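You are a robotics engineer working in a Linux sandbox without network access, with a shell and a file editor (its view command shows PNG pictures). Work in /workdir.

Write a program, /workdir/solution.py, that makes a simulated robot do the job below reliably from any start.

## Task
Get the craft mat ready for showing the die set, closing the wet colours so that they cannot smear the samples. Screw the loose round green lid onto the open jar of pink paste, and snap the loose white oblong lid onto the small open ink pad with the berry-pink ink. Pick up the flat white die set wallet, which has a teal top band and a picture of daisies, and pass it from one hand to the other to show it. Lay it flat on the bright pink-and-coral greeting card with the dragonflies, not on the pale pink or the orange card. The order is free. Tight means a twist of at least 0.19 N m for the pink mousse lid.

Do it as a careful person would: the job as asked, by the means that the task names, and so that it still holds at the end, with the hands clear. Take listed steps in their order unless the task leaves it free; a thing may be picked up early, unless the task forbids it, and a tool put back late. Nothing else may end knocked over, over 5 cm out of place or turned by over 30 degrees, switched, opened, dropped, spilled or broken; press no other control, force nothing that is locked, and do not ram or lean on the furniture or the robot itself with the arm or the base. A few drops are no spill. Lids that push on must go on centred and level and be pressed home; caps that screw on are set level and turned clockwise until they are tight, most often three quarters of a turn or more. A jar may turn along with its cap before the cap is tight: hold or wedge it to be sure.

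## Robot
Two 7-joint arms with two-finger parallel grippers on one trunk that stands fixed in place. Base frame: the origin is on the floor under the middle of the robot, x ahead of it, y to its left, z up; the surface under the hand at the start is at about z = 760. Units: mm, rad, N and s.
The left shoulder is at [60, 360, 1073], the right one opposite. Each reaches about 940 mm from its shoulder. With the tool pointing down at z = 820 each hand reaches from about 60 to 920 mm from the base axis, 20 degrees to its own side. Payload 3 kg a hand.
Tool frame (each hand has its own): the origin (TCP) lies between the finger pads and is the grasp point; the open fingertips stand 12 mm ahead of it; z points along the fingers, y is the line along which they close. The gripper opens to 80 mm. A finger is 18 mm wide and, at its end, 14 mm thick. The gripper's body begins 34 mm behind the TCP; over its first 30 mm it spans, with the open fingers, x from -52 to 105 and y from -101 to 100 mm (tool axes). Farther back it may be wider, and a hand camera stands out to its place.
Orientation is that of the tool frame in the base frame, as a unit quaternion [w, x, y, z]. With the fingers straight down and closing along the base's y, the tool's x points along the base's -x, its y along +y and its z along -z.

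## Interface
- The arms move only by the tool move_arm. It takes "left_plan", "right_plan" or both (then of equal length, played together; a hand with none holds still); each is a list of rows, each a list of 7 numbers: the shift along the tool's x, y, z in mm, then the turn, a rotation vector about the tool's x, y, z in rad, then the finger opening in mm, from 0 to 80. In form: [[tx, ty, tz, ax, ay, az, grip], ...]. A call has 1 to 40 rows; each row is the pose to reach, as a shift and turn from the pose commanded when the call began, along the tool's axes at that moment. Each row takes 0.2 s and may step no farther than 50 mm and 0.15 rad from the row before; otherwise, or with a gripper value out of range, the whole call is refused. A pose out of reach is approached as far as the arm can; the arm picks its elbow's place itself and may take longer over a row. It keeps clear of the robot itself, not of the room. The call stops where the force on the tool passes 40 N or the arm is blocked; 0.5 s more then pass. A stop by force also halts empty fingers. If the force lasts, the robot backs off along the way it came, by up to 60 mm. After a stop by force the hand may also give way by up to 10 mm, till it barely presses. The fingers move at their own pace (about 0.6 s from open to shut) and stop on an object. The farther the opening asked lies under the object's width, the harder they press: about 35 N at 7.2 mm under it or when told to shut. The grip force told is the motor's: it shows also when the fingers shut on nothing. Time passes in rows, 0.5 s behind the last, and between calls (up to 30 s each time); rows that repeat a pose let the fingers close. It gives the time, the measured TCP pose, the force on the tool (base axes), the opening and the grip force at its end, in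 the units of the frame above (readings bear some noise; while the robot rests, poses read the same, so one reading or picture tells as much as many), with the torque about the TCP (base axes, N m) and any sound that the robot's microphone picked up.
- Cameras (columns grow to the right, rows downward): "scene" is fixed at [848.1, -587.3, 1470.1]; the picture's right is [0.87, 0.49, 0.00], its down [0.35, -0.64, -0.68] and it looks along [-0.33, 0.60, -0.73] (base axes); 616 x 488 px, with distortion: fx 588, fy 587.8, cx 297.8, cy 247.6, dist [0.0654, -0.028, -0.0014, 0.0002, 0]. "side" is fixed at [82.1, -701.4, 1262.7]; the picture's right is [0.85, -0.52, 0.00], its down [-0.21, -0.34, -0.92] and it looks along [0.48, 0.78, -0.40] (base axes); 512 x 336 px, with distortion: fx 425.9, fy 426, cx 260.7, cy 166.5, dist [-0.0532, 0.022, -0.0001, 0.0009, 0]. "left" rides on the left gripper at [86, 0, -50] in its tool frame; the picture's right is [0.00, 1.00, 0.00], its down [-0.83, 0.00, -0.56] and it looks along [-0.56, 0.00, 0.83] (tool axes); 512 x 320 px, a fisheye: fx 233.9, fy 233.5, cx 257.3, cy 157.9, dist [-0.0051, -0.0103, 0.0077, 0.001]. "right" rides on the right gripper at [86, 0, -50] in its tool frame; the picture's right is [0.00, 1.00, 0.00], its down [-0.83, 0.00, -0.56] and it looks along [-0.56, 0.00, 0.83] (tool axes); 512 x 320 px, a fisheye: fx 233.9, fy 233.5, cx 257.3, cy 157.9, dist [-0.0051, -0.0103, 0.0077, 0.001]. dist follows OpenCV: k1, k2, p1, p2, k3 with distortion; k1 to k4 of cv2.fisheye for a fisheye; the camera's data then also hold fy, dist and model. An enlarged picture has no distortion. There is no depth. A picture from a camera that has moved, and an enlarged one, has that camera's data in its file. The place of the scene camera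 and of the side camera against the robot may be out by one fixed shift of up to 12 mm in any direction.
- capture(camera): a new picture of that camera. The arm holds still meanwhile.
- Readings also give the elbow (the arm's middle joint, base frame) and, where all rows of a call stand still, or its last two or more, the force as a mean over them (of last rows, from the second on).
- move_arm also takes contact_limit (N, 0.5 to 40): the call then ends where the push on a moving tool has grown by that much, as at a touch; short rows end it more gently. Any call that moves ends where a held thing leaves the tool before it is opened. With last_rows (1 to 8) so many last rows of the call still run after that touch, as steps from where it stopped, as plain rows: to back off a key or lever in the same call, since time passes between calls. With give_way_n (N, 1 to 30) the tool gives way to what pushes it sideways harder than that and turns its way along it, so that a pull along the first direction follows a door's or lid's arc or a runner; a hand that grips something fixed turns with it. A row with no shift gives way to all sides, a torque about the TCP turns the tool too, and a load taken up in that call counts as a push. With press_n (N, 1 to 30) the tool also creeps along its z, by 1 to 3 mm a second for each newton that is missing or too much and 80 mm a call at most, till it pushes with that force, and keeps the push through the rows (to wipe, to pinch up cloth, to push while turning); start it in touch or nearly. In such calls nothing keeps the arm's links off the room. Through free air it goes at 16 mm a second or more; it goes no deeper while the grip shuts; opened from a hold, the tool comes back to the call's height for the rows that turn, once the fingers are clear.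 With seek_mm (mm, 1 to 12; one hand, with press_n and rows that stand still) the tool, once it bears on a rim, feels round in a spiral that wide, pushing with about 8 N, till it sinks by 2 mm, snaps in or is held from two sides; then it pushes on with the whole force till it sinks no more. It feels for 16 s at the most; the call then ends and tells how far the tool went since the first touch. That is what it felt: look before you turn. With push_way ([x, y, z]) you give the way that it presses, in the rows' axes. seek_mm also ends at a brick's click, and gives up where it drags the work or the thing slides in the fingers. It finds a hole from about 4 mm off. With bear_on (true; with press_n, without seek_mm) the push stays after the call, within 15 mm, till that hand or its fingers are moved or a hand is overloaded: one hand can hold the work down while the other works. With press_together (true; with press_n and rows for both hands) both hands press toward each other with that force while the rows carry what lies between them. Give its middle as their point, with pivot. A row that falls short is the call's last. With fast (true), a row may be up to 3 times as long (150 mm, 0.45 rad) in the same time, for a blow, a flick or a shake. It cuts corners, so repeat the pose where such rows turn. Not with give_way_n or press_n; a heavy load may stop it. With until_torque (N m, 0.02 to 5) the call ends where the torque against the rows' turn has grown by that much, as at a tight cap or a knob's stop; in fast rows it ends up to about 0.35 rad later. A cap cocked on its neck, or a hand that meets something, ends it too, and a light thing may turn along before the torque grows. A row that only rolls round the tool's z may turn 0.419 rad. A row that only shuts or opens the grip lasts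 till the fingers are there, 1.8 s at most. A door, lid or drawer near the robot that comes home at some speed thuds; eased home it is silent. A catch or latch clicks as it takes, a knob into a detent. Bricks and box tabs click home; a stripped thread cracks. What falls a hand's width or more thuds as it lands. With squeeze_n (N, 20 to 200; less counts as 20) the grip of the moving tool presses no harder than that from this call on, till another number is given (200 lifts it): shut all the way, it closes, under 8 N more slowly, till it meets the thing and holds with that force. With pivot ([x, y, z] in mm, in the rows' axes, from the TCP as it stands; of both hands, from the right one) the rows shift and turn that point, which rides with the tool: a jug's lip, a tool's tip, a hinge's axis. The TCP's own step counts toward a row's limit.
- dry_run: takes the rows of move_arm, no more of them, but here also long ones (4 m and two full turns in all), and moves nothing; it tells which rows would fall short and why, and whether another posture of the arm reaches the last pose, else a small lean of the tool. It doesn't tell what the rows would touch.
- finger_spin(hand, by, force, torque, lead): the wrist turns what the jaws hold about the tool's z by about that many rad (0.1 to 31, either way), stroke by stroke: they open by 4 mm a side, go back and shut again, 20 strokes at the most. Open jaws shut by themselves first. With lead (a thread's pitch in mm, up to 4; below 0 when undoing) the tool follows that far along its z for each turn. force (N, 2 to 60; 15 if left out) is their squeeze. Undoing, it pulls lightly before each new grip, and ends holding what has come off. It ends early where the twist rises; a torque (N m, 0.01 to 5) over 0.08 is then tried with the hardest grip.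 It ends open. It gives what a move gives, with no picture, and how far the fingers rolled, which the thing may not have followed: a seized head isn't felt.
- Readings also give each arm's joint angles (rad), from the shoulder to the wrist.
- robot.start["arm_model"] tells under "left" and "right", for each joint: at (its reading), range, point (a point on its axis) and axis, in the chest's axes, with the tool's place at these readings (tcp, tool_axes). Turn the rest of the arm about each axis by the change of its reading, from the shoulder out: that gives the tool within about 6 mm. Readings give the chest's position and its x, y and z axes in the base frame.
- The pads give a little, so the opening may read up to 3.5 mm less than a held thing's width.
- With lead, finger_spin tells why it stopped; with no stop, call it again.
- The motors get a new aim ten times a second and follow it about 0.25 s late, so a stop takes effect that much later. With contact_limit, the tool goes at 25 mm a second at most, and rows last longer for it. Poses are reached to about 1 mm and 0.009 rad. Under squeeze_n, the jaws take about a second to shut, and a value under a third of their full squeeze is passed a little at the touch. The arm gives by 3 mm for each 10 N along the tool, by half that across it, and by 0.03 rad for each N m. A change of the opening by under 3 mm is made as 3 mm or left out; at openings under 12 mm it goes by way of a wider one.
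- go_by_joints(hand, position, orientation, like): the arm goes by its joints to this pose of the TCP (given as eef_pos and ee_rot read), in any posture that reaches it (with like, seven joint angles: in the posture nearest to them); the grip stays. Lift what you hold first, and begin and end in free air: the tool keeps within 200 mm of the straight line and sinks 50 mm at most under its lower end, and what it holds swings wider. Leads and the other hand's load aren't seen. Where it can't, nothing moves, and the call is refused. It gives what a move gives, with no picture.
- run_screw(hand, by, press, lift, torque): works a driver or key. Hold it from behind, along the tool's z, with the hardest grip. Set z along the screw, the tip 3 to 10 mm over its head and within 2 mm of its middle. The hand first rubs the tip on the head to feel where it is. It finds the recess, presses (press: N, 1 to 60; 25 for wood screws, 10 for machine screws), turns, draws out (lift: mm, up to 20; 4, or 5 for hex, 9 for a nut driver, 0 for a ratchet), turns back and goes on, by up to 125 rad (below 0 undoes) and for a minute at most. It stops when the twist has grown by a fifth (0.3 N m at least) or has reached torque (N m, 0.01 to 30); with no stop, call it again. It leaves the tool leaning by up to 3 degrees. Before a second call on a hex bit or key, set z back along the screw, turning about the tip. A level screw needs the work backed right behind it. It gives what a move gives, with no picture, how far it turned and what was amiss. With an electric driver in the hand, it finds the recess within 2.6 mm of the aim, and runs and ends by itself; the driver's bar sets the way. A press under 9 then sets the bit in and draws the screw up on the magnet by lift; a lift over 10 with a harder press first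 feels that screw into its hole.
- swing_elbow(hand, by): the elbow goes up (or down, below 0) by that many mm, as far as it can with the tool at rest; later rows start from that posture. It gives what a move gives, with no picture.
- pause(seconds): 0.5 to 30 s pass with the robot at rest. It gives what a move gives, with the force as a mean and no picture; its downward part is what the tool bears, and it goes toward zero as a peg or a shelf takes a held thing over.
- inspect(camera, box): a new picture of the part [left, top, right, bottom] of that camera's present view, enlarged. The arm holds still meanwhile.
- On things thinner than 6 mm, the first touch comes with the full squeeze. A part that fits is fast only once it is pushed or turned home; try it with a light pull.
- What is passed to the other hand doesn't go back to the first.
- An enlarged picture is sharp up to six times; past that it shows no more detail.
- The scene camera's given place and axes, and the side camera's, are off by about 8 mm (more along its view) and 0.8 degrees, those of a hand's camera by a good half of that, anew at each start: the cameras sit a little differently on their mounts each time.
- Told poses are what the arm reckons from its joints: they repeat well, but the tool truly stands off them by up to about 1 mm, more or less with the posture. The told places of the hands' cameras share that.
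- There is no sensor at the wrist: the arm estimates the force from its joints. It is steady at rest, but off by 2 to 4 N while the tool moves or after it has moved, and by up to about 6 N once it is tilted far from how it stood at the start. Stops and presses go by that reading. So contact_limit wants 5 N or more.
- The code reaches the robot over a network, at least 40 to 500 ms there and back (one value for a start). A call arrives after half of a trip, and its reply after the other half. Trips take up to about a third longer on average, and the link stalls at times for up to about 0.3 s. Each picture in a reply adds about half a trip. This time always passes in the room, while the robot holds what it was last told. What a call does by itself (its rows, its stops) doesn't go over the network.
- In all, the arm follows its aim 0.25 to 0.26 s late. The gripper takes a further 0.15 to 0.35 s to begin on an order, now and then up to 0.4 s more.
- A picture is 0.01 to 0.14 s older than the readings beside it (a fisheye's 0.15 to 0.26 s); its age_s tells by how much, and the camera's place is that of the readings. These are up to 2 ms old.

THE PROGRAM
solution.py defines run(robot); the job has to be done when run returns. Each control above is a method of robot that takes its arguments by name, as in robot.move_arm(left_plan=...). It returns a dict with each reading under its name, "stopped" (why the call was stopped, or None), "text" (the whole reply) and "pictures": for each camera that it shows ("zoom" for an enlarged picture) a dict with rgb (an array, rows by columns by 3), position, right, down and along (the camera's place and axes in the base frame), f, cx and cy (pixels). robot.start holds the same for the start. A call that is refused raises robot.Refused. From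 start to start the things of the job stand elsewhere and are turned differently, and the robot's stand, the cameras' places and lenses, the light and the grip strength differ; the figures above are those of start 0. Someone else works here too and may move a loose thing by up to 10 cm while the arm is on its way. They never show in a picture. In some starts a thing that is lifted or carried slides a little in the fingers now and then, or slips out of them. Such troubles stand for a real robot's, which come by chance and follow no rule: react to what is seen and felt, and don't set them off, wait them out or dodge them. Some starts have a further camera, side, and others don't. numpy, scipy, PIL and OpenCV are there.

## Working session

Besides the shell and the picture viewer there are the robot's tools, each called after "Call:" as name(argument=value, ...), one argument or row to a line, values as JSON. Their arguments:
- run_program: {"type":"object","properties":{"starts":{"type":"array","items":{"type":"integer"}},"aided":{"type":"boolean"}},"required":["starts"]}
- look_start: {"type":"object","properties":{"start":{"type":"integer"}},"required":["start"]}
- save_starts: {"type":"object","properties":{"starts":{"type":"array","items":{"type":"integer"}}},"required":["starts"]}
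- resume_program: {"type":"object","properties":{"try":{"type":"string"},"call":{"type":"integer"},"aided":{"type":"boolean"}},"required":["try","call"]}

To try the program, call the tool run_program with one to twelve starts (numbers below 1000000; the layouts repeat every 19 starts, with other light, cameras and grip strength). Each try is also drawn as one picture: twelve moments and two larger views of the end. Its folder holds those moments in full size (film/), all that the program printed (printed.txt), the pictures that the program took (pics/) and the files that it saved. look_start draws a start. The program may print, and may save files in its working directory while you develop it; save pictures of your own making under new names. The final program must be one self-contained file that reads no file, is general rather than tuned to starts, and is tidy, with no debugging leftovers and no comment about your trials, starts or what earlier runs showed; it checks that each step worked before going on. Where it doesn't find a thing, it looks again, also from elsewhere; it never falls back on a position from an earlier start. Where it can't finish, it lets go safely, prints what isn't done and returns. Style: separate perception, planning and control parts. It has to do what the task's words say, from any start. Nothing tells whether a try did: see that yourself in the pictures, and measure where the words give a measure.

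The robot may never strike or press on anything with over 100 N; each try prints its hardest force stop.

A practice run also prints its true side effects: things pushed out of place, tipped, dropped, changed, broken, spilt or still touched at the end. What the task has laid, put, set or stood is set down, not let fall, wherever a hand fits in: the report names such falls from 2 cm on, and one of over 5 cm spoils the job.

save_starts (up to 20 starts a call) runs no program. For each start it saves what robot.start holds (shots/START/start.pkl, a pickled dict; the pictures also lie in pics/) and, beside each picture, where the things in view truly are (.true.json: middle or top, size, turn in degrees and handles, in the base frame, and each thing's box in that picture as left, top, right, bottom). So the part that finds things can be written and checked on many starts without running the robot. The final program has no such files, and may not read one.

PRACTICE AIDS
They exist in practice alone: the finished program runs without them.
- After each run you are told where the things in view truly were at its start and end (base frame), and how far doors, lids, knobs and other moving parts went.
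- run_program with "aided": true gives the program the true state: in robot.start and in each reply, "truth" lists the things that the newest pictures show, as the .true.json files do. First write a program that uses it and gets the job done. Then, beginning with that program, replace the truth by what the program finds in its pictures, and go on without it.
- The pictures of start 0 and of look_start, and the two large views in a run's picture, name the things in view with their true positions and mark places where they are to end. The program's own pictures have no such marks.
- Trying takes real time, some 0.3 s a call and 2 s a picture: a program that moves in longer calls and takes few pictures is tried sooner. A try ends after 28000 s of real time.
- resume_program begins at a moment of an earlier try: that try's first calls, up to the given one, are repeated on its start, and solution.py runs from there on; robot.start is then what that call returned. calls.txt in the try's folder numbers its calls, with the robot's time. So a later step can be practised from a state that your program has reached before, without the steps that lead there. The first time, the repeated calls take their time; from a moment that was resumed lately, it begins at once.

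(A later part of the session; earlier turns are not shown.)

Call:
run_program(
  starts=[201,202,203,204,205,206,207,208,209,210,211,212],
  aided=true,
)

```text
start 201: the program ran to its end; ended at 193 s after 97 calls; force stops 0; side effects: none; picture: runs/024_start201/film.png
truly, at the start (base frame, mm): pink mousse jar middle [822.0, -119.0, 784.0], turned 173.0 degrees; pink dye ink pad middle [589.0, -57.0, 773.0], turned -66.0 degrees; die set wallet middle [413.0, 230.0, 848.0], turned -90.0 degrees; dragonfly greeting card middle [697.0, 199.0, 769.0], turned -85.0 degrees; die wallet cover middle [413.0, 230.0, 850.0], turned to -0.0 degrees (shut 0.0, open 178.0); wooden card rack middle [440.0, 230.0, 803.0], turned -90.0 degrees; dragonfly greeting card front middle [697.0, 199.0, 771.0], turned to -0.0 degrees (shut 0.0, open 178.0); glass craft mat middle [695.0, 147.0, 763.0], turned -90.0 degrees; flower folder flap middle [689.0, 354.0, 774.0], turned to -0.0 degrees (shut 0.0, open 178.0); flower embossing folder middle [689.0, 354.0, 772.0], turned -68.0 degrees; orange card flap middle [635.0, 75.0, 768.0], turned to -0.0 degrees (shut 0.0, open 178.0); yellow blending tool middle [560.0, -205.0, 796.0], turned -90.0 degrees; leaf folder flap middle [657.0, 389.0, 769.0], turned to -0.0 degrees (shut 0.0, open 178.0); leaf embossing folder middle [657.0, 389.0, 767.0], turned -59.0 degrees; orange greeting card middle [677.0, 62.0, 767.0], turned -111.0 degrees; pink blending tool middle [630.0, -205.0, 796.0], turned -90.0 degrees
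truly, at the end (base frame, mm): pink mousse jar middle [822.0, -119.0, 784.0], turned 173.0 degrees; pink dye ink pad middle [589.0, -56.0, 773.0], turned -66.0 degrees; die set wallet middle [413.0, 230.0, 848.0], turned -90.0 degrees; dragonfly greeting card middle [697.0, 199.0, 769.0], turned -85.0 degrees; die wallet cover middle [413.0, 230.0, 850.0], turned to -0.0 degrees (shut 0.0, open 178.0); wooden card rack middle [440.0, 230.0, 803.0], turned -90.0 degrees; wooden stamp middle [535.0, -305.0, 772.0], turned -82.0 degrees; cream card panel middle [595.0, -435.0, 760.0], turned -87.0 degrees; wooden stamp middle [600.0, -290.0, 772.0], turned -96.0 degrees; blue cleaning cloth middle [358.0, -642.0, 761.0], its own corners [[251.0, -545.0, 761.0], [259.0, -743.0, 761.0], [458.0, -735.0, 761.0], [450.0, -538.0, 761.0]], 100% lying open; yellow blending tool middle [560.0, -205.0, 796.0], turned -90.0 degrees; leaf folder flap middle [657.0, 389.0, 769.0], turned to -0.0 degrees (shut 0.0, open 178.0); leaf embossing folder middle [657.0, 389.0, 767.0], turned -59.0 degrees; white card blank front middle [585.0, -610.0, 764.0], turned to 2.4 degrees (shut 0.0, open 178.0); white card blank middle [585.0, -610.0, 760.0], turned -92.0 degrees; flower folder flap middle [689.0, 354.0, 774.0], turned to -0.0 degrees (shut 0.0, open 178.0)
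truly, parts that move: die wallet cover turns from 0 (shut) to 178 (open) degrees: -0 at the start, -0 to -0 on the way, -0 at the end; dragonfly greeting card front turns from 0 (shut) to 178 (open) degrees: -0 at the start, -0 to -0 on the way, -0 at the end; flower folder flap turns from 0 (shut) to 178 (open) degrees: -0 at the start, -0 to -0 on the way, -0 at the end; orange card flap turns from 0 (shut) to 178 (open) degrees: -0 at the start, -0 to -0 on the way, -0 at the end; leaf folder flap turns from 0 (shut) to 178 (open) degrees: -0 at the start, -0 to -0 on the way, -0 at the end; pale pink greeting card front turns from 0 (shut) to 178 (open) degrees: -0 at the start, -0 to -0 on the way, -0 at the end; white card blank front turns from 0 (shut) to 178 (open) degrees: 2.4 at the start, 2.4 to 2.4 on the way, 2.4 at the end; peach card blank front turns from 0 (shut) to 178 (open) degrees: 2.4 at the start, 2.4 to 2.4 on the way, 2.4 at the end

start 202: the program ran to its end; ended at 198 s after 99 calls; force stops 0; side effects: none; picture: runs/024_start202/film.png
truly, at the start (base frame, mm): pink mousse jar middle [794.0, -164.0, 784.0], turned 14.0 degrees; pink dye ink pad middle [539.0, -107.0, 773.0], turned -66.0 degrees; die set wallet middle [362.0, 180.0, 848.0], turned -90.0 degrees; dragonfly greeting card middle [646.0, 149.0, 769.0], turned -85.0 degrees; flower folder flap middle [639.0, 304.0, 774.0], turned to -0.0 degrees (shut 0.0, open 178.0); flower embossing folder middle [639.0, 304.0, 772.0], turned -68.0 degrees; leaf folder flap middle [607.0, 339.0, 769.0], turned to -0.0 degrees (shut 0.0, open 178.0); leaf embossing folder middle [607.0, 339.0, 767.0], turned -59.0 degrees; pink blending tool middle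 [580.0, -255.0, 796.0], turned -90.0 degrees; yellow blending tool middle [510.0, -255.0, 796.0], turned -90.0 degrees; flower folder sleeve middle [669.0, 316.0, 773.0], turned -68.0 degrees; leaf folder sleeve middle [634.0, 355.0, 768.0], turned -59.0 degrees; coral dye pad lid middle [556.0, -144.0, 778.0], turned -66.0 degrees; yellow pigment pad lid middle [669.0, -118.0, 815.0], turned -119.0 degrees; white blending tool middle [650.0, -252.0, 796.0], turned -90.0 degrees; yellow pigment ink pad middle [669.0, -118.0, 809.0], turned -119.0 degrees
truly, at the end (base frame, mm): pink mousse jar middle [794.0, -164.0, 784.0], turned 14.0 degrees; pink dye ink pad middle [540.0, -105.0, 773.0], turned -66.0 degrees; die set wallet middle [362.0, 180.0, 848.0], turned -90.0 degrees; dragonfly greeting card middle [646.0, 149.0, 769.0], turned -85.0 degrees; wooden stamp middle [485.0, -355.0, 772.0], turned -82.0 degrees; die wallet cover middle [362.0, 180.0, 850.0], turned to -0.0 degrees (shut 0.0, open 178.0); wooden stamp middle [550.0, -340.0, 772.0], turned -96.0 degrees; yellow blending tool middle [510.0, -255.0, 796.0], turned -90.0 degrees; cream card panel middle [545.0, -485.0, 760.0], turned -87.0 degrees; wooden card rack middle [390.0, 180.0, 803.0], turned -90.0 degrees; pink blending tool middle [580.0, -255.0, 796.0], turned -90.0 degrees; leaf folder flap middle [607.0, 339.0, 769.0], turned to -0.0 degrees (shut 0.0, open 178.0); peach card blank front middle [560.0, 565.0, 764.0], turned to 2.4 degrees (shut 0.0, open 178.0); leaf embossing folder middle [607.0, 339.0, 767.0], turned -59.0 degrees; peach card blank middle [560.0, 565.0, 760.0], turned -92.0 degrees; leaf folder sleeve middle [634.0, 355.0, 768.0], turned -59.0 degrees
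truly, parts that move: flower folder flap turns from 0 (shut) to 178 (open) degrees: -0 at the start, -0 to -0 on the way, -0 at the end; leaf folder flap turns from 0 (shut) to 178 (open) degrees: -0 at the start, -0 to -0 on the way, -0 at the end; dragonfly greeting card front turns from 0 (shut) to 178 (open) degrees: -0 at the start, -0 to -0 on the way, -0 at the end; die wallet cover turns from 0 (shut) to 178 (open) degrees: -0 at the start, -0 to -0 on the way, -0 at the end; punch lever turns from 0 (shut) to 15 (open) degrees: -0 at the start, -0 to -0 on the way, -0 at the end; white card blank front turns from 0 (shut) to 178 (open) degrees: 2.4 at the start, 2.4 to 2.4 on the way, 2.4 at the end; pale pink greeting card front turns from 0 (shut) to 178 (open) degrees: -0 at the start, -0 to -0 on the way, -0 at the end; orange card flap turns from 0 (shut) to 178 (open) degrees: -0 at the start, -0 to -0 on the way, -0 at the end

start 203: the program ran to its end; ended at 189 s after 104 calls; force stops 0; side effects: none; picture: runs/024_start203/film.png
truly, at the start (base frame, mm): pink mousse jar middle [782.0, -194.0, 784.0], turned -141.0 degrees; pink dye ink pad middle [539.0, -157.0, 773.0], turned -66.0 degrees; die set wallet middle [362.0, 130.0, 848.0], turned -90.0 degrees; dragonfly greeting card middle [646.0, 99.0, 769.0], turned -85.0 degrees; pink blending tool middle [580.0, -305.0, 796.0], turned -90.0 degrees; white blending tool middle [650.0, -302.0, 796.0], turned -90.0 degrees; yellow blending tool middle [510.0, -305.0, 796.0], turned -90.0 degrees; punch lever middle [699.0, -390.0, 807.0], turned to -0.0 degrees (shut 0.0, open 15.0); yellow pigment pad lid middle [669.0, -168.0, 815.0], turned -119.0 degrees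; wooden stamp middle [550.0, -390.0, 772.0], turned -96.0 degrees; yellow pigment ink pad middle [669.0, -168.0, 809.0], turned -119.0 degrees; coral dye pad lid middle [556.0, -194.0, 778.0], turned -66.0 degrees; red pigment pad lid middle [670.0, -166.0, 797.0], turned -114.0 degrees; coral dye ink pad middle [556.0, -194.0, 773.0], turned -66.0 degrees; red pigment ink pad middle [670.0, -166.0, 791.0], turned -114.0 degrees; flower punch middle [700.0, -390.0, 778.0], turned -90.0 degrees
truly, at the end (base frame, mm): pink mousse jar middle [782.0, -194.0, 784.0], turned -141.0 degrees; pink dye ink pad middle [538.0, -156.0, 773.0], turned -66.0 degrees; die set wallet middle [362.0, 130.0, 848.0], turned -90.0 degrees; dragonfly greeting card middle [646.0, 99.0, 769.0], turned -85.0 degrees; wooden stamp middle [485.0, -405.0, 772.0], turned -82.0 degrees; yellow blending tool middle [510.0, -305.0, 796.0], turned -90.0 degrees; wooden stamp middle [550.0, -390.0, 772.0], turned -96.0 degrees; pink blending tool middle [580.0, -305.0, 796.0], turned -90.0 degrees; peach card blank front middle [560.0, 515.0, 764.0], turned to 2.4 degrees (shut 0.0, open 178.0); peach card blank middle [560.0, 515.0, 760.0], turned -92.0 degrees; cream card panel middle [545.0, -535.0, 760.0], turned -87.0 degrees; die wallet cover middle [362.0, 130.0, 850.0], turned to -0.0 degrees (shut 0.0, open 178.0); leaf folder flap middle [607.0, 289.0, 769.0], turned to -0.0 degrees (shut 0.0, open 178.0); leaf embossing folder middle [607.0, 289.0, 767.0], turned -59.0 degrees; white blending tool middle [650.0, -302.0, 796.0], turned -90.0 degrees; coral dye pad lid middle [556.0, -194.0, 778.0], turned -66.0 degrees
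truly, parts that move: punch lever turns from 0 (shut) to 15 (open) degrees: -0 at the start, -0 to -0 on the way, -0 at the end; flower folder flap turns from 0 (shut) to 178 (open) degrees: -0 at the start, -0 to -0 on the way, -0 at the end; leaf folder flap turns from 0 (shut) to 178 (open) degrees: -0 at the start, -0 to -0 on the way, -0 at the end; die wallet cover turns from 0 (shut) to 178 (open) degrees: -0 at the start, -0 to -0 on the way, -0 at the end; dragonfly greeting card front turns from 0 (shut) to 178 (open) degrees: -0 at the start, -0 to -0 on the way, -0 at the end; pale pink greeting card front turns from 0 (shut) to 178 (open) degrees: -0 at the start, -0 to -0 on the way, -0 at the end; orange card flap turns from 0 (shut) to 178 (open) degrees: -0 at the start, -0 to -0 on the way, -0 at the end; peach card blank front turns from 0 (shut) to 178 (open) degrees: 2.4 at the start, 2.4 to 2.4 on the way, 2.4 at the end

start 204: the program ran to its end; ended at 371 s after 246 calls; force stops 0; side effects: none; picture: runs/024_start204/film.png
truly, at the start (base frame, mm): pink mousse jar middle [832.0, -170.0, 784.0], turned 85.0 degrees; pink dye ink pad middle [589.0, -107.0, 773.0], turned -66.0 degrees; die set wallet middle [412.0, 180.0, 848.0], turned -90.0 degrees; dragonfly greeting card middle [696.0, 149.0, 769.0], turned -85.0 degrees; yellow blending tool middle [560.0, -255.0, 796.0], turned -90.0 degrees; pink blending tool middle [630.0, -255.0, 796.0], turned -90.0 degrees; wooden stamp middle [600.0, -340.0, 772.0], turned -96.0 degrees; flower folder flap middle [689.0, 304.0, 774.0], turned to -0.0 degrees (shut 0.0, open 178.0); flower embossing folder middle [689.0, 304.0, 772.0], turned -68.0 degrees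; leaf folder flap middle [657.0, 339.0, 769.0], turned to -0.0 degrees (shut 0.0, open 178.0); white blending tool middle [700.0, -252.0, 796.0], turned -90.0 degrees; leaf embossing folder middle [657.0, 339.0, 767.0], turned -59.0 degrees; wooden stamp middle [535.0, -355.0, 772.0], turned -82.0 degrees; punch lever middle [749.0, -340.0, 807.0], turned to -0.0 degrees (shut 0.0, open 15.0); leaf folder sleeve middle [684.0, 355.0, 768.0], turned -59.0 degrees; flower folder sleeve middle [719.0, 316.0, 773.0], turned -68.0 degrees
truly, at the end (base frame, mm): pink mousse jar middle [833.0, -168.0, 784.0], turned 56.0 degrees; pink dye ink pad middle [589.0, -107.0, 773.0], turned -66.0 degrees; die set wallet middle [412.0, 180.0, 848.0], turned -90.0 degrees; dragonfly greeting card middle [697.0, 147.0, 769.0], turned -84.0 degrees; die wallet cover middle [412.0, 180.0, 850.0], turned to -0.0 degrees (shut 0.0, open 178.0); wooden stamp middle [535.0, -355.0, 772.0], turned -82.0 degrees; yellow blending tool middle [560.0, -255.0, 796.0], turned -90.0 degrees; wooden stamp middle [600.0, -340.0, 772.0], turned -96.0 degrees; cream card panel middle [595.0, -485.0, 760.0], turned -87.0 degrees; wooden card rack middle [440.0, 180.0, 803.0], turned -90.0 degrees; pink blending tool middle [630.0, -255.0, 796.0], turned -90.0 degrees; peach card blank front middle [610.0, 565.0, 764.0], turned to 2.4 degrees (shut 0.0, open 178.0); peach card blank middle [610.0, 565.0, 760.0], turned -92.0 degrees; leaf folder flap middle [657.0, 339.0, 769.0], turned to -0.0 degrees (shut 0.0, open 178.0); leaf embossing folder middle [657.0, 339.0, 767.0], turned -59.0 degrees; blue cleaning cloth middle [358.0, -692.0, 761.0], its own corners [[251.0, -595.0, 761.0], [259.0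, -793.0, 761.0], [458.0, -785.0, 761.0], [450.0, -588.0, 761.0]], 100% lying open
truly, parts that move: flower folder flap turns from 0 (shut) to 178 (open) degrees: -0 at the start, -0 to -0 on the way, -0 at the end; leaf folder flap turns from 0 (shut) to 178 (open) degrees: -0 at the start, -0 to -0 on the way, -0 at the end; punch lever turns from 0 (shut) to 15 (open) degrees: -0 at the start, -0 to -0 on the way, -0 at the end; die wallet cover turns from 0 (shut) to 178 (open) degrees: -0 at the start, -0 to -0 on the way, -0 at the end; dragonfly greeting card front turns from 0 (shut) to 178 (open) degrees: -0 at the start, -0 to -0 on the way, -0 at the end; white card blank front turns from 0 (shut) to 178 (open) degrees: 2.4 at the start, 2.4 to 2.4 on the way, 2.4 at the end; pale pink greeting card front turns from 0 (shut) to 178 (open) degrees: -0 at the start, -0 to -0 on the way, -0 at the end; orange card flap turns from 0 (shut) to 178 (open) degrees: -0 at the start, -0 to -0 on the way, -0 at the end

start 205: the program ran to its end; ended at 210 s after 142 calls; force stops 1, the hardest at 40 N; side effects: blender white tipped; blender white was pushed out of place; picture: runs/024_start205/film.png
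truly, at the start (base frame, mm): pink mousse jar middle [889.0, -105.0, 784.0], turned 56.0 degrees; pink dye ink pad middle [639.0, -57.0, 773.0], turned -66.0 degrees; die set wallet middle [463.0, 230.0, 848.0], turned -90.0 degrees; dragonfly greeting card middle [747.0, 199.0, 769.0], turned -85.0 degrees; die wallet cover middle [463.0, 230.0, 850.0], turned to -0.0 degrees (shut 0.0, open 178.0); blue cleaning cloth middle [408.0, -642.0, 761.0], its own corners [[301.0, -545.0, 761.0], [309.0, -743.0, 761.0], [508.0, -735.0, 761.0], [500.0, -538.0, 761.0]], 100% lying open; wooden card rack middle [490.0, 230.0, 803.0], turned -90.0 degrees; white card blank front middle [635.0, -610.0, 764.0], turned to 2.4 degrees (shut 0.0, open 178.0); white card blank middle [635.0, -610.0, 760.0], turned -92.0 degrees; leaf folder flap middle [707.0, 389.0, 769.0], turned to -0.0 degrees (shut 0.0, open 178.0); flower folder flap middle [739.0, 354.0, 774.0], turned to -0.0 degrees (shut 0.0, open 178.0); flower embossing folder middle [739.0, 354.0, 772.0], turned -68.0 degrees; pink mousse lid middle [500.0, 50.0, 767.0], turned -90.0 degrees; dragonfly greeting card front middle [747.0, 199.0, 771.0], turned to -0.0 degrees (shut 0.0, open 178.0); leaf folder sleeve middle [734.0, 405.0, 768.0], turned -59.0 degrees; flower folder sleeve middle [769.0, 366.0, 773.0], turned -68.0 degrees
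truly, at the end (base frame, mm): pink mousse jar middle [889.0, -105.0, 784.0], turned 56.0 degrees; pink dye ink pad middle [639.0, -57.0, 773.0], turned -66.0 degrees; die set wallet middle [463.0, 230.0, 848.0], turned -90.0 degrees; dragonfly greeting card middle [747.0, 199.0, 769.0], turned -85.0 degrees; die wallet cover middle [463.0, 230.0, 850.0], turned to -0.0 degrees (shut 0.0, open 178.0); wooden card rack middle [490.0, 230.0, 803.0], turned -90.0 degrees; wooden stamp middle [585.0, -305.0, 772.0], turned -82.0 degrees; blue cleaning cloth middle [408.0, -642.0, 761.0], its own corners [[301.0, -545.0, 761.0], [309.0, -743.0, 761.0], [508.0, -735.0, 761.0], [500.0, -538.0, 761.0]], 100% lying open; cream card panel middle [645.0, -435.0, 760.0], turned -87.0 degrees; wooden stamp middle [650.0, -290.0, 772.0], turned -96.0 degrees; yellow blending tool middle [610.0, -205.0, 796.0], turned -90.0 degrees; white card blank front middle [635.0, -610.0, 764.0], turned to 2.4 degrees (shut 0.0, open 178.0); leaf folder flap middle [707.0, 389.0, 769.0], turned to -0.0 degrees (shut 0.0, open 178.0); white card blank middle [635.0, -610.0, 760.0], turned -92.0 degrees; leaf embossing folder middle [707.0, 389.0, 767.0], turned -59.0 degrees; peach card blank front middle [660.0, 615.0, 764.0], turned to 2.4 degrees (shut 0.0, open 178.0)
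truly, parts that move: die wallet cover turns from 0 (shut) to 178 (open) degrees: -0 at the start, -0 to -0 on the way, -0 at the end; white card blank front turns from 0 (shut) to 178 (open) degrees: 2.4 at the start, 2.4 to 2.4 on the way, 2.4 at the end; leaf folder flap turns from 0 (shut) to 178 (open) degrees: -0 at the start, -0 to -0 on the way, -0 at the end; flower folder flap turns from 0 (shut) to 178 (open) degrees: -0 at the start, -0 to -0 on the way, -0 at the end; dragonfly greeting card front turns from 0 (shut) to 178 (open) degrees: -0 at the start, -0 to -0 on the way, -0 at the end; orange card flap turns from 0 (shut) to 178 (open) degrees: -0 at the start, -0 to -0 on the way, -0 at the end; pale pink greeting card front turns from 0 (shut) to 178 (open) degrees: -0 at the start, -0 to -0 on the way, -0 at the end; peach card blank front turns from 0 (shut) to 178 (open) degrees: 2.4 at the start, 2.4 to 2.4 on the way, 2.4 at the end
Not done: screwing the lid tight on the jar (something is in the way at the green lid).

start 206: the program ran to its end; ended at 382 s after 244 calls; force stops 0; side effects: none; picture: runs/024_start206/film.png
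truly, at the start (base frame, mm): pink mousse jar middle [785.0, -106.0, 784.0], turned 30.0 degrees; pink dye ink pad middle [539.0, -107.0, 773.0], turned -66.0 degrees; die set wallet middle [362.0, 180.0, 848.0], turned -90.0 degrees; dragonfly greeting card middle [646.0, 149.0, 769.0], turned -85.0 degrees; die wallet cover middle [362.0, 180.0, 850.0], turned to -0.0 degrees (shut 0.0, open 178.0); yellow blending tool middle [510.0, -255.0, 796.0], turned -90.0 degrees; pink blending tool middle [580.0, -255.0, 796.0], turned -90.0 degrees; coral dye pad lid middle [556.0, -144.0, 778.0], turned -66.0 degrees; coral dye ink pad middle [556.0, -144.0, 773.0], turned -66.0 degrees; yellow pigment pad lid middle [669.0, -118.0, 815.0], turned -119.0 degrees; white blending tool middle [650.0, -252.0, 796.0], turned -90.0 degrees; wooden card rack middle [390.0, 180.0, 803.0], turned -90.0 degrees; yellow pigment ink pad middle [669.0, -118.0, 809.0], turned -119.0 degrees; wooden stamp middle [550.0, -340.0, 772.0], turned -96.0 degrees; red pigment pad lid middle [670.0, -116.0, 797.0], turned -114.0 degrees; wooden stamp middle [485.0, -355.0, 772.0], turned -82.0 degrees
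truly, at the end (base frame, mm): pink mousse jar middle [788.0, -105.0, 784.0], turned 30.0 degrees; pink dye ink pad middle [539.0, -107.0, 773.0], turned -66.0 degrees; die set wallet middle [362.0, 180.0, 848.0], turned -90.0 degrees; dragonfly greeting card middle [646.0, 149.0, 769.0], turned -85.0 degrees; wooden stamp middle [485.0, -355.0, 772.0], turned -82.0 degrees; die wallet cover middle [362.0, 180.0, 850.0], turned to -0.0 degrees (shut 0.0, open 178.0); wooden stamp middle [550.0, -340.0, 772.0], turned -96.0 degrees; yellow blending tool middle [510.0, -255.0, 796.0], turned -90.0 degrees; cream card panel middle [545.0, -485.0, 760.0], turned -87.0 degrees; wooden card rack middle [390.0, 180.0, 803.0], turned -90.0 degrees; pink blending tool middle [580.0, -255.0, 796.0], turned -90.0 degrees; leaf folder flap middle [607.0, 339.0, 769.0], turned to -0.0 degrees (shut 0.0, open 178.0); peach card blank front middle [560.0, 565.0, 764.0], turned to 2.4 degrees (shut 0.0, open 178.0); leaf embossing folder middle [607.0, 339.0, 767.0], turned -59.0 degrees; peach card blank middle [560.0, 565.0, 760.0], turned -92.0 degrees; leaf folder sleeve middle [634.0, 355.0, 768.0], turned -59.0 degrees
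truly, parts that move: die wallet cover turns from 0 (shut) to 178 (open) degrees: -0 at the start, -0 to -0 on the way, -0 at the end; flower folder flap turns from 0 (shut) to 178 (open) degrees: -0 at the start, -0 to -0 on the way, -0 at the end; dragonfly greeting card front turns from 0 (shut) to 178 (open) degrees: -0 at the start, -0 to -0 on the way, -0 at the end; leaf folder flap turns from 0 (shut) to 178 (open) degrees: -0 at the start, -0 to -0 on the way, -0 at the end; punch lever turns from 0 (shut) to 15 (open) degrees: -0 at the start, -0 to -0 on the way, -0 at the end; white card blank front turns from 0 (shut) to 178 (open) degrees: 2.4 at the start, 2.4 to 2.4 on the way, 2.4 at the end; pale pink greeting card front turns from 0 (shut) to 178 (open) degrees: -0 at the start, -0 to -0 on the way, -0 at the end; orange card flap turns from 0 (shut) to 178 (open) degrees: -0 at the start, -0 to -0 on the way, -0 at the end
Not done: screwing the lid tight on the jar (the green lid cannot be measured).

start 207: the program ran to its end; ended at 483 s after 310 calls; force stops 0; side effects: none; picture: runs/024_start207/film.png
truly, at the start (base frame, mm): pink mousse jar middle [819.0, -81.0, 784.0], turned 3.0 degrees; pink dye ink pad middle [589.0, -107.0, 773.0], turned -66.0 degrees; die set wallet middle [412.0, 180.0, 848.0], turned -90.0 degrees; dragonfly greeting card middle [696.0, 149.0, 769.0], turned -85.0 degrees; die wallet cover middle [412.0, 180.0, 850.0], turned to -0.0 degrees (shut 0.0, open 178.0); wooden card rack middle [440.0, 180.0, 803.0], turned -90.0 degrees; yellow blending tool middle [560.0, -255.0, 796.0], turned -90.0 degrees; pink blending tool middle [630.0, -255.0, 796.0], turned -90.0 degrees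; coral dye pad lid middle [606.0, -144.0, 778.0], turned -66.0 degrees; coral dye ink pad middle [606.0, -144.0, 773.0], turned -66.0 degrees; pink dye pad lid middle [450.0, -120.0, 766.0], turned -90.0 degrees; wooden stamp middle [535.0, -355.0, 772.0], turned -82.0 degrees; wooden stamp middle [600.0, -340.0, 772.0], turned -96.0 degrees; white blending tool middle [700.0, -252.0, 796.0], turned -90.0 degrees; yellow pigment pad lid middle [720.0, -118.0, 815.0], turned -119.0 degrees; yellow pigment ink pad middle [720.0, -118.0, 809.0], turned -119.0 degrees
truly, at the end (base frame, mm): pink mousse jar middle [821.0, -81.0, 784.0], turned 3.0 degrees; pink dye ink pad middle [589.0, -107.0, 773.0], turned -66.0 degrees; die set wallet middle [412.0, 180.0, 848.0], turned -90.0 degrees; dragonfly greeting card middle [696.0, 149.0, 769.0], turned -85.0 degrees; die wallet cover middle [412.0, 180.0, 850.0], turned to -0.0 degrees (shut 0.0, open 178.0); wooden stamp middle [535.0, -355.0, 772.0], turned -82.0 degrees; yellow blending tool middle [560.0, -255.0, 796.0], turned -90.0 degrees; wooden stamp middle [600.0, -340.0, 772.0], turned -96.0 degrees; wooden card rack middle [440.0, 180.0, 803.0], turned -90.0 degrees; cream card panel middle [595.0, -485.0, 760.0], turned -87.0 degrees; pink blending tool middle [630.0, -255.0, 796.0], turned -90.0 degrees; peach card blank front middle [610.0, 565.0, 764.0], turned to 2.4 degrees (shut 0.0, open 178.0); peach card blank middle [610.0, 565.0, 760.0], turned -92.0 degrees; leaf folder flap middle [657.0, 339.0, 769.0], turned to -0.0 degrees (shut 0.0, open 178.0); leaf embossing folder middle [657.0, 339.0, 767.0], turned -59.0 degrees; blue cleaning cloth middle [358.0, -692.0, 761.0], its own corners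 [[251.0, -595.0, 761.0], [259.0, -793.0, 761.0], [458.0, -785.0, 761.0], [450.0, -588.0, 761.0]], 100% lying open
truly, parts that move: die wallet cover turns from 0 (shut) to 178 (open) degrees: -0 at the start, -0 to -0 on the way, -0 at the end; leaf folder flap turns from 0 (shut) to 178 (open) degrees: -0 at the start, -0 to -0 on the way, -0 at the end; flower folder flap turns from 0 (shut) to 178 (open) degrees: -0 at the start, -0 to -0 on the way, -0 at the end; dragonfly greeting card front turns from 0 (shut) to 178 (open) degrees: -0 at the start, -0 to -0 on the way, -0 at the end; white card blank front turns from 0 (shut) to 178 (open) degrees: 2.4 at the start, 2.4 to 2.4 on the way, 2.4 at the end; pale pink greeting card front turns from 0 (shut) to 178 (open) degrees: -0 at the start, -0 to -0 on the way, -0 at the end; orange card flap turns from 0 (shut) to 178 (open) degrees: -0 at the start, -0 to -0 on the way, -0 at the end; peach card blank front turns from 0 (shut) to 178 (open) degrees: 2.4 at the start, 2.4 to 2.4 on the way, 2.4 at the end
Not done: screwing the lid tight on the jar (the right arm cannot reach its goal).

start 208: the program ran to its end; ended at 134 s after 68 calls; force stops 0; side effects: none; picture: runs/024_start208/film.png
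truly, at the start (base frame, mm): pink mousse jar middle [843.0, -102.0, 784.0], turned -45.0 degrees; pink dye ink pad middle [589.0, -107.0, 773.0], turned -66.0 degrees; die set wallet middle [412.0, 180.0, 848.0], turned -90.0 degrees; dragonfly greeting card middle [696.0, 149.0, 769.0], turned -85.0 degrees; yellow blending tool middle [560.0, -255.0, 796.0], turned -90.0 degrees; pink blending tool middle [630.0, -255.0, 796.0], turned -90.0 degrees; die wallet cover middle [412.0, 180.0, 850.0], turned to -0.0 degrees (shut 0.0, open 178.0); coral dye pad lid middle [606.0, -144.0, 778.0], turned -66.0 degrees; white blending tool middle [700.0, -252.0, 796.0], turned -90.0 degrees; dragonfly greeting card front middle [696.0, 149.0, 771.0], turned to -0.0 degrees (shut 0.0, open 178.0); flower folder flap middle [689.0, 304.0, 774.0], turned to -0.0 degrees (shut 0.0, open 178.0); flower embossing folder middle [689.0, 304.0, 772.0], turned -68.0 degrees; coral dye ink pad middle [606.0, -144.0, 773.0], turned -66.0 degrees; wooden stamp middle [600.0, -340.0, 772.0], turned -96.0 degrees; yellow pigment pad lid middle [719.0, -118.0, 815.0], turned -119.0 degrees; wooden card rack middle [440.0, 180.0, 803.0], turned -90.0 degrees
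truly, at the end (base frame, mm): pink mousse jar middle [843.0, -102.0, 784.0], turned -45.0 degrees; pink dye ink pad middle [589.0, -107.0, 773.0], turned -66.0 degrees; die set wallet middle [696.0, 143.0, 775.0], turned -86.0 degrees; dragonfly greeting card middle [696.0, 149.0, 770.0], turned -85.0 degrees; wooden stamp middle [535.0, -355.0, 772.0], turned -82.0 degrees; yellow blending tool middle [560.0, -255.0, 796.0], turned -90.0 degrees; wooden stamp middle [600.0, -340.0, 772.0], turned -96.0 degrees; cream card panel middle [595.0, -485.0, 760.0], turned -87.0 degrees; wooden card rack middle [440.0, 180.0, 803.0], turned -90.0 degrees; peach card blank front middle [610.0, 565.0, 764.0], turned to 2.4 degrees (shut 0.0, open 178.0); pink blending tool middle [630.0, -255.0, 796.0], turned -90.0 degrees; peach card blank middle [610.0, 565.0, 760.0], turned -92.0 degrees; leaf folder flap middle [657.0, 339.0, 769.0], turned to -0.0 degrees (shut 0.0, open 178.0); leaf embossing folder middle [657.0, 339.0, 767.0], turned -59.0 degrees; blue cleaning cloth middle [358.0, -692.0, 761.0], its own corners [[251.0, -595.0, 761.0], [259.0, -793.0, 761.0], [458.0, -785.0, 761.0], [450.0, -588.0, 761.0]], 100% lying open; pink dye pad lid middle [450.0, -120.0, 766.0], turned -90.0 degrees
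truly, parts that move: die wallet cover turns from 0 (shut) to 178 (open) degrees: -0 at the start, -0 to -0 on the way, -0 at the end; dragonfly greeting card front turns from 0 (shut) to 178 (open) degrees: -0 at the start, -0 to -0 on the way, -0 at the end; flower folder flap turns from 0 (shut) to 178 (open) degrees: -0 at the start, -0 to -0 on the way, -0 at the end; leaf folder flap turns from 0 (shut) to 178 (open) degrees: -0 at the start, -0 to -0 on the way, -0 at the end; orange card flap turns from 0 (shut) to 178 (open) degrees: -0 at the start, -0 to -0 on the way, -0 at the end; white card blank front turns from 0 (shut) to 178 (open) degrees: 2.4 at the start, 2.4 to 2.4 on the way, 2.4 at the end; pale pink greeting card front turns from 0 (shut) to 178 (open) degrees: -0 at the start, -0 to -0 on the way, -0 at the end; peach card blank front turns from 0 (shut) to 178 (open) degrees: 2.4 at the start, 2.4 to 2.4 on the way, 2.4 at the end

start 209: the program ran to its end; ended at 219 s after 110 calls; force stops 0; side effects: none; picture: runs/024_start209/film.png
truly, at the start (base frame, mm): pink mousse jar middle [786.0, -202.0, 784.0], turned 152.0 degrees; pink dye ink pad middle [539.0, -157.0, 773.0], turned -66.0 degrees; die set wallet middle [362.0, 130.0, 848.0], turned -90.0 degrees; dragonfly greeting card middle [646.0, 99.0, 769.0], turned -85.0 degrees; pink blending tool middle [580.0, -305.0, 796.0], turned -90.0 degrees; yellow blending tool middle [510.0, -305.0, 796.0], turned -90.0 degrees; flower folder flap middle [639.0, 254.0, 774.0], turned to -0.0 degrees (shut 0.0, open 178.0); white blending tool middle [650.0, -302.0, 796.0], turned -90.0 degrees; flower embossing folder middle [639.0, 254.0, 772.0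], turned -68.0 degrees; flower folder sleeve middle [669.0, 266.0, 773.0], turned -68.0 degrees; leaf folder flap middle [607.0, 289.0, 769.0], turned to -0.0 degrees (shut 0.0, open 178.0); coral dye pad lid middle [556.0, -194.0, 778.0], turned -66.0 degrees; leaf embossing folder middle [607.0, 289.0, 767.0], turned -59.0 degrees; wooden stamp middle [550.0, -390.0, 772.0], turned -96.0 degrees; leaf folder sleeve middle [634.0, 305.0, 768.0], turned -59.0 degrees; coral dye ink pad middle [556.0, -194.0, 773.0], turned -66.0 degrees
truly, at the end (base frame, mm): pink mousse jar middle [786.0, -202.0, 784.0], turned 152.0 degrees; pink dye ink pad middle [539.0, -157.0, 773.0], turned -66.0 degrees; die set wallet middle [648.0, 94.0, 775.0], turned -86.0 degrees; dragonfly greeting card middle [646.0, 99.0, 770.0], turned -85.0 degrees; wooden stamp middle [485.0, -405.0, 772.0], turned -82.0 degrees; yellow blending tool middle [510.0, -305.0, 796.0], turned -90.0 degrees; wooden stamp middle [550.0, -390.0, 772.0], turned -96.0 degrees; pink blending tool middle [580.0, -305.0, 796.0], turned -90.0 degrees; peach card blank front middle [560.0, 515.0, 764.0], turned to 2.4 degrees (shut 0.0, open 178.0); peach card blank middle [560.0, 515.0, 760.0], turned -92.0 degrees; cream card panel middle [545.0, -535.0, 760.0], turned -87.0 degrees; leaf folder flap middle [607.0, 289.0, 769.0], turned to -0.0 degrees (shut 0.0, open 178.0); leaf embossing folder middle [607.0, 289.0, 767.0], turned -59.0 degrees; pink dye pad lid middle [400.0, -170.0, 766.0], turned -90.0 degrees; white blending tool middle [650.0, -302.0, 796.0], turned -90.0 degrees; coral dye pad lid middle [556.0, -194.0, 778.0], turned -66.0 degrees
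truly, parts that move: flower folder flap turns from 0 (shut) to 178 (open) degrees: -0 at the start, -0 to -0 on the way, -0 at the end; leaf folder flap turns from 0 (shut) to 178 (open) degrees: -0 at the start, -0 to -0 on the way, -0 at the end; dragonfly greeting card front turns from 0 (shut) to 178 (open) degrees: -0 at the start, -0 to -0 on the way, -0 at the end; die wallet cover turns from 0 (shut) to 178 (open) degrees: -0 at the start, -0 to -0 on the way, -0 at the end; punch lever turns from 0 (shut) to 15 (open) degrees: -0 at the start, -0 to -0 on the way, -0 at the end; pale pink greeting card front turns from 0 (shut) to 178 (open) degrees: -0 at the start, -0 to -0 on the way, -0 at the end; orange card flap turns from 0 (shut) to 178 (open) degrees: -0 at the start, -0 to -0 on the way, -0 at the end; peach card blank front turns from 0 (shut) to 178 (open) degrees: 2.4 at the start, 2.4 to 2.4 on the way, 2.4 at the end

start 210: the program ran to its end; ended at 269 s after 124 calls; force stops 0; side effects: none; picture: runs/024_start210/film.png
truly, at the start (base frame, mm): pink mousse jar middle [831.0, -167.0, 784.0], turned 65.0 degrees; pink dye ink pad middle [589.0, -107.0, 773.0], turned -66.0 degrees; die set wallet middle [412.0, 180.0, 848.0], turned -90.0 degrees; dragonfly greeting card middle [696.0, 149.0, 769.0], turned -85.0 degrees; die wallet cover middle [412.0, 180.0, 850.0], turned to -0.0 degrees (shut 0.0, open 178.0); wooden card rack middle [440.0, 180.0, 803.0], turned -90.0 degrees; yellow blending tool middle [560.0, -255.0, 796.0], turned -90.0 degrees; dragonfly greeting card front middle [696.0, 149.0, 771.0], turned to -0.0 degrees (shut 0.0, open 178.0); pink blending tool middle [630.0, -255.0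, 796.0], turned -90.0 degrees; coral dye pad lid middle [606.0, -144.0, 778.0], turned -66.0 degrees; flower folder flap middle [689.0, 304.0, 774.0], turned to -0.0 degrees (shut 0.0, open 178.0); flower embossing folder middle [689.0, 304.0, 772.0], turned -68.0 degrees; glass craft mat middle [695.0, 97.0, 763.0], turned -90.0 degrees; coral dye ink pad middle [606.0, -144.0, 773.0], turned -66.0 degrees; leaf folder flap middle [657.0, 339.0, 769.0], turned to -0.0 degrees (shut 0.0, open 178.0); leaf embossing folder middle [657.0, 339.0, 767.0], turned -59.0 degrees
truly, at the end (base frame, mm): pink mousse jar middle [831.0, -167.0, 784.0], turned 65.0 degrees; pink dye ink pad middle [589.0, -107.0, 773.0], turned -66.0 degrees; die set wallet middle [696.0, 144.0, 775.0], turned -85.0 degrees; dragonfly greeting card middle [696.0, 149.0, 770.0], turned -85.0 degrees; wooden stamp middle [535.0, -355.0, 772.0], turned -82.0 degrees; yellow blending tool middle [560.0, -255.0, 796.0], turned -90.0 degrees; wooden stamp middle [600.0, -340.0, 772.0], turned -96.0 degrees; wooden card rack middle [440.0, 180.0, 803.0], turned -90.0 degrees; cream card panel middle [595.0, -485.0, 760.0], turned -87.0 degrees; pink blending tool middle [630.0, -255.0, 796.0], turned -90.0 degrees; peach card blank front middle [610.0, 565.0, 764.0], turned to 2.4 degrees (shut 0.0, open 178.0); peach card blank middle [610.0, 565.0, 760.0], turned -92.0 degrees; leaf folder flap middle [657.0, 339.0, 769.0], turned to -0.0 degrees (shut 0.0, open 178.0); leaf embossing folder middle [657.0, 339.0, 767.0], turned -59.0 degrees; blue cleaning cloth middle [358.0, -692.0, 761.0], its own corners [[251.0, -595.0, 761.0], [259.0, -793.0, 761.0], [458.0, -785.0, 761.0], [450.0, -588.0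, 761.0]], 100% lying open; pink dye pad lid middle [450.0, -120.0, 766.0], turned -90.0 degrees
truly, parts that move: die wallet cover turns from 0 (shut) to 178 (open) degrees: -0 at the start, -0 to -0 on the way, -0 at the end; dragonfly greeting card front turns from 0 (shut) to 178 (open) degrees: -0 at the start, -0 to -0 on the way, -0 at the end; flower folder flap turns from 0 (shut) to 178 (open) degrees: -0 at the start, -0 to -0 on the way, -0 at the end; leaf folder flap turns from 0 (shut) to 178 (open) degrees: -0 at the start, -0 to -0 on the way, -0 at the end; orange card flap turns from 0 (shut) to 178 (open) degrees: -0 at the start, -0 to -0 on the way, -0 at the end; white card blank front turns from 0 (shut) to 178 (open) degrees: 2.4 at the start, 2.4 to 2.4 on the way, 2.4 at the end; pale pink greeting card front turns from 0 (shut) to 178 (open) degrees: -0 at the start, -0 to -0 on the way, -0 at the end; peach card blank front turns from 0 (shut) to 178 (open) degrees: 2.4 at the start, 2.4 to 2.4 on the way, 2.4 at the end

start 211: the program ran to its end; ended at 312 s after 177 calls; force stops 0; side effects: card pink was pushed out of place; card coral was pushed out of place; card orange was pushed out of place; picture: runs/024_start211/film.png
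truly, at the start (base frame, mm): pink mousse jar middle [783.0, -204.0, 784.0], turned -113.0 degrees; pink dye ink pad middle [539.0, -157.0, 773.0], turned -66.0 degrees; die set wallet middle [362.0, 130.0, 848.0], turned -90.0 degrees; dragonfly greeting card middle [646.0, 99.0, 769.0], turned -85.0 degrees; yellow blending tool middle [510.0, -305.0, 796.0], turned -90.0 degrees; pink blending tool middle [580.0, -305.0, 796.0], turned -90.0 degrees; wooden stamp middle [550.0, -390.0, 772.0], turned -96.0 degrees; wooden stamp middle [485.0, -405.0, 772.0], turned -82.0 degrees; flower folder flap middle [639.0, 254.0, 774.0], turned to -0.0 degrees (shut 0.0, open 178.0); flower embossing folder middle [639.0, 254.0, 772.0], turned -68.0 degrees; white blending tool middle [650.0, -302.0, 796.0], turned -90.0 degrees; leaf folder flap middle [607.0, 289.0, 769.0], turned to -0.0 degrees (shut 0.0, open 178.0); leaf embossing folder middle [607.0, 289.0, 767.0], turned -59.0 degrees; coral dye pad lid middle [556.0, -194.0, 778.0], turned -66.0 degrees; punch lever middle [699.0, -390.0, 807.0], turned to -0.0 degrees (shut 0.0, open 15.0); flower folder sleeve middle [669.0, 266.0, 773.0], turned -68.0 degrees
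truly, at the end (base frame, mm): pink mousse jar middle [783.0, -204.0, 784.0], turned -113.0 degrees; pink dye ink pad middle [539.0, -157.0, 773.0], turned -66.0 degrees; die set wallet middle [644.0, 97.0, 772.0], turned -76.0 degrees; dragonfly greeting card middle [722.0, 97.0, 769.0], turned -85.0 degrees; wooden stamp middle [485.0, -405.0, 772.0], turned -82.0 degrees; yellow blending tool middle [510.0, -305.0, 796.0], turned -90.0 degrees; wooden stamp middle [550.0, -390.0, 772.0], turned -96.0 degrees; pink blending tool middle [580.0, -305.0, 796.0], turned -90.0 degrees; peach card blank front middle [560.0, 515.0, 764.0], turned to 2.4 degrees (shut 0.0, open 178.0); peach card blank middle [560.0, 515.0, 760.0], turned -92.0 degrees; cream card panel middle [545.0, -535.0, 760.0], turned -87.0 degrees; leaf folder flap middle [607.0, 289.0, 769.0], turned to -0.0 degrees (shut 0.0, open 178.0); leaf embossing folder middle [607.0, 289.0, 767.0], turned -59.0 degrees; pink dye pad lid middle [400.0, -170.0, 766.0], turned -90.0 degrees; white blending tool middle [650.0, -302.0, 796.0], turned -90.0 degrees; coral dye pad lid middle [556.0, -194.0, 778.0], turned -66.0 degrees
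truly, parts that move: flower folder flap turns from 0 (shut) to 178 (open) degrees: -0 at the start, -0 to -0 on the way, -0 at the end; leaf folder flap turns from 0 (shut) to 178 (open) degrees: -0 at the start, -0 to -0 on the way, -0 at the end; punch lever turns from 0 (shut) to 15 (open) degrees: -0 at the start, -0 to -0 on the way, -0 at the end; die wallet cover turns from 0 (shut) to 178 (open) degrees: -0 at the start, -0 to -0 on the way, -0 at the end; dragonfly greeting card front turns from 0 (shut) to 178 (open) degrees: -0 at the start, -0 to -0 on the way, -0 at the end; pale pink greeting card front turns from 0 (shut) to 178 (open) degrees: -0 at the start, -0 to -0 on the way, -0 at the end; orange card flap turns from 0 (shut) to 178 (open) degrees: -0 at the start, -0 to -0 on the way, -0 at the end; peach card blank front turns from 0 (shut) to 178 (open) degrees: 2.4 at the start, 2.4 to 2.4 on the way, 2.4 at the end

start 212: the program ran to its end; ended at 193 s after 103 calls; force stops 0; side effects: die wallet was dropped, not set down; die set wallet was let fall 10 cm into its place; picture: runs/024_start212/film.png
truly, at the start (base frame, mm): pink mousse jar middle [771.0, -224.0, 784.0], turned 90.0 degrees; pink dye ink pad middle [539.0, -157.0, 773.0], turned -66.0 degrees; die set wallet middle [362.0, 130.0, 848.0], turned -90.0 degrees; dragonfly greeting card middle [646.0, 99.0, 769.0], turned -85.0 degrees; flower folder flap middle [639.0, 254.0, 774.0], turned to -0.0 degrees (shut 0.0, open 178.0); yellow blending tool middle [510.0, -305.0, 796.0], turned -90.0 degrees; flower embossing folder middle [639.0, 254.0, 772.0], turned -68.0 degrees; flower folder sleeve middle [669.0, 266.0, 773.0], turned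 -68.0 degrees; leaf folder flap middle [607.0, 289.0, 769.0], turned to -0.0 degrees (shut 0.0, open 178.0); pink blending tool middle [580.0, -305.0, 796.0], turned -90.0 degrees; leaf embossing folder middle [607.0, 289.0, 767.0], turned -59.0 degrees; dragonfly greeting card front middle [646.0, 99.0, 771.0], turned to -0.0 degrees (shut 0.0, open 178.0); leaf folder sleeve middle [634.0, 305.0, 768.0], turned -59.0 degrees; coral dye pad lid middle [556.0, -194.0, 778.0], turned -66.0 degrees; coral dye ink pad middle [556.0, -194.0, 773.0], turned -66.0 degrees; white blending tool middle [650.0, -302.0, 796.0], turned -90.0 degrees
truly, at the end (base frame, mm): pink mousse jar middle [771.0, -224.0, 784.0], turned 90.0 degrees; pink dye ink pad middle [539.0, -157.0, 773.0], turned -66.0 degrees; die set wallet middle [646.0, 96.0, 775.0], turned -82.0 degrees; dragonfly greeting card middle [647.0, 97.0, 770.0], turned -85.0 degrees; wooden stamp middle [485.0, -405.0, 772.0], turned -82.0 degrees; yellow blending tool middle [510.0, -305.0, 796.0], turned -90.0 degrees; wooden stamp middle [550.0, -390.0, 772.0], turned -96.0 degrees; pink blending tool middle [580.0, -305.0, 796.0], turned -90.0 degrees; peach card blank front middle [560.0, 515.0, 764.0], turned to 2.4 degrees (shut 0.0, open 178.0); peach card blank middle [560.0, 515.0, 760.0], turned -92.0 degrees; cream card panel middle [545.0, -535.0, 760.0], turned -87.0 degrees; leaf folder flap middle [607.0, 289.0, 769.0], turned to -0.0 degrees (shut 0.0, open 178.0); leaf embossing folder middle [607.0, 289.0, 767.0], turned -59.0 degrees; pink dye pad lid middle [400.0, -170.0, 766.0], turned -90.0 degrees; white blending tool middle [650.0, -302.0, 796.0], turned -90.0 degrees; coral dye pad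 lid middle [556.0, -194.0, 778.0], turned -66.0 degrees
truly, parts that move: flower folder flap turns from 0 (shut) to 178 (open) degrees: -0 at the start, -0 to -0 on the way, -0 at the end; leaf folder flap turns from 0 (shut) to 178 (open) degrees: -0 at the start, -0 to -0 on the way, -0 at the end; dragonfly greeting card front turns from 0 (shut) to 178 (open) degrees: -0 at the start, -0 to -0 on the way, -0 at the end; die wallet cover turns from 0 (shut) to 178 (open) degrees: -0 at the start, -0 to -0 on the way, -0 at the end; punch lever turns from 0 (shut) to 15 (open) degrees: -0 at the start, -0 to -0 on the way, -0 at the end; pale pink greeting card front turns from 0 (shut) to 178 (open) degrees: -0 at the start, -0 to -0 on the way, -0 at the end; orange card flap turns from 0 (shut) to 178 (open) degrees: -0 at the start, -0 to -0 on the way, -0 at the end; peach card blank front turns from 0 (shut) to 178 (open) degrees: 2.4 at the start, 2.4 to 2.4 on the way, 2.4 at the end
```

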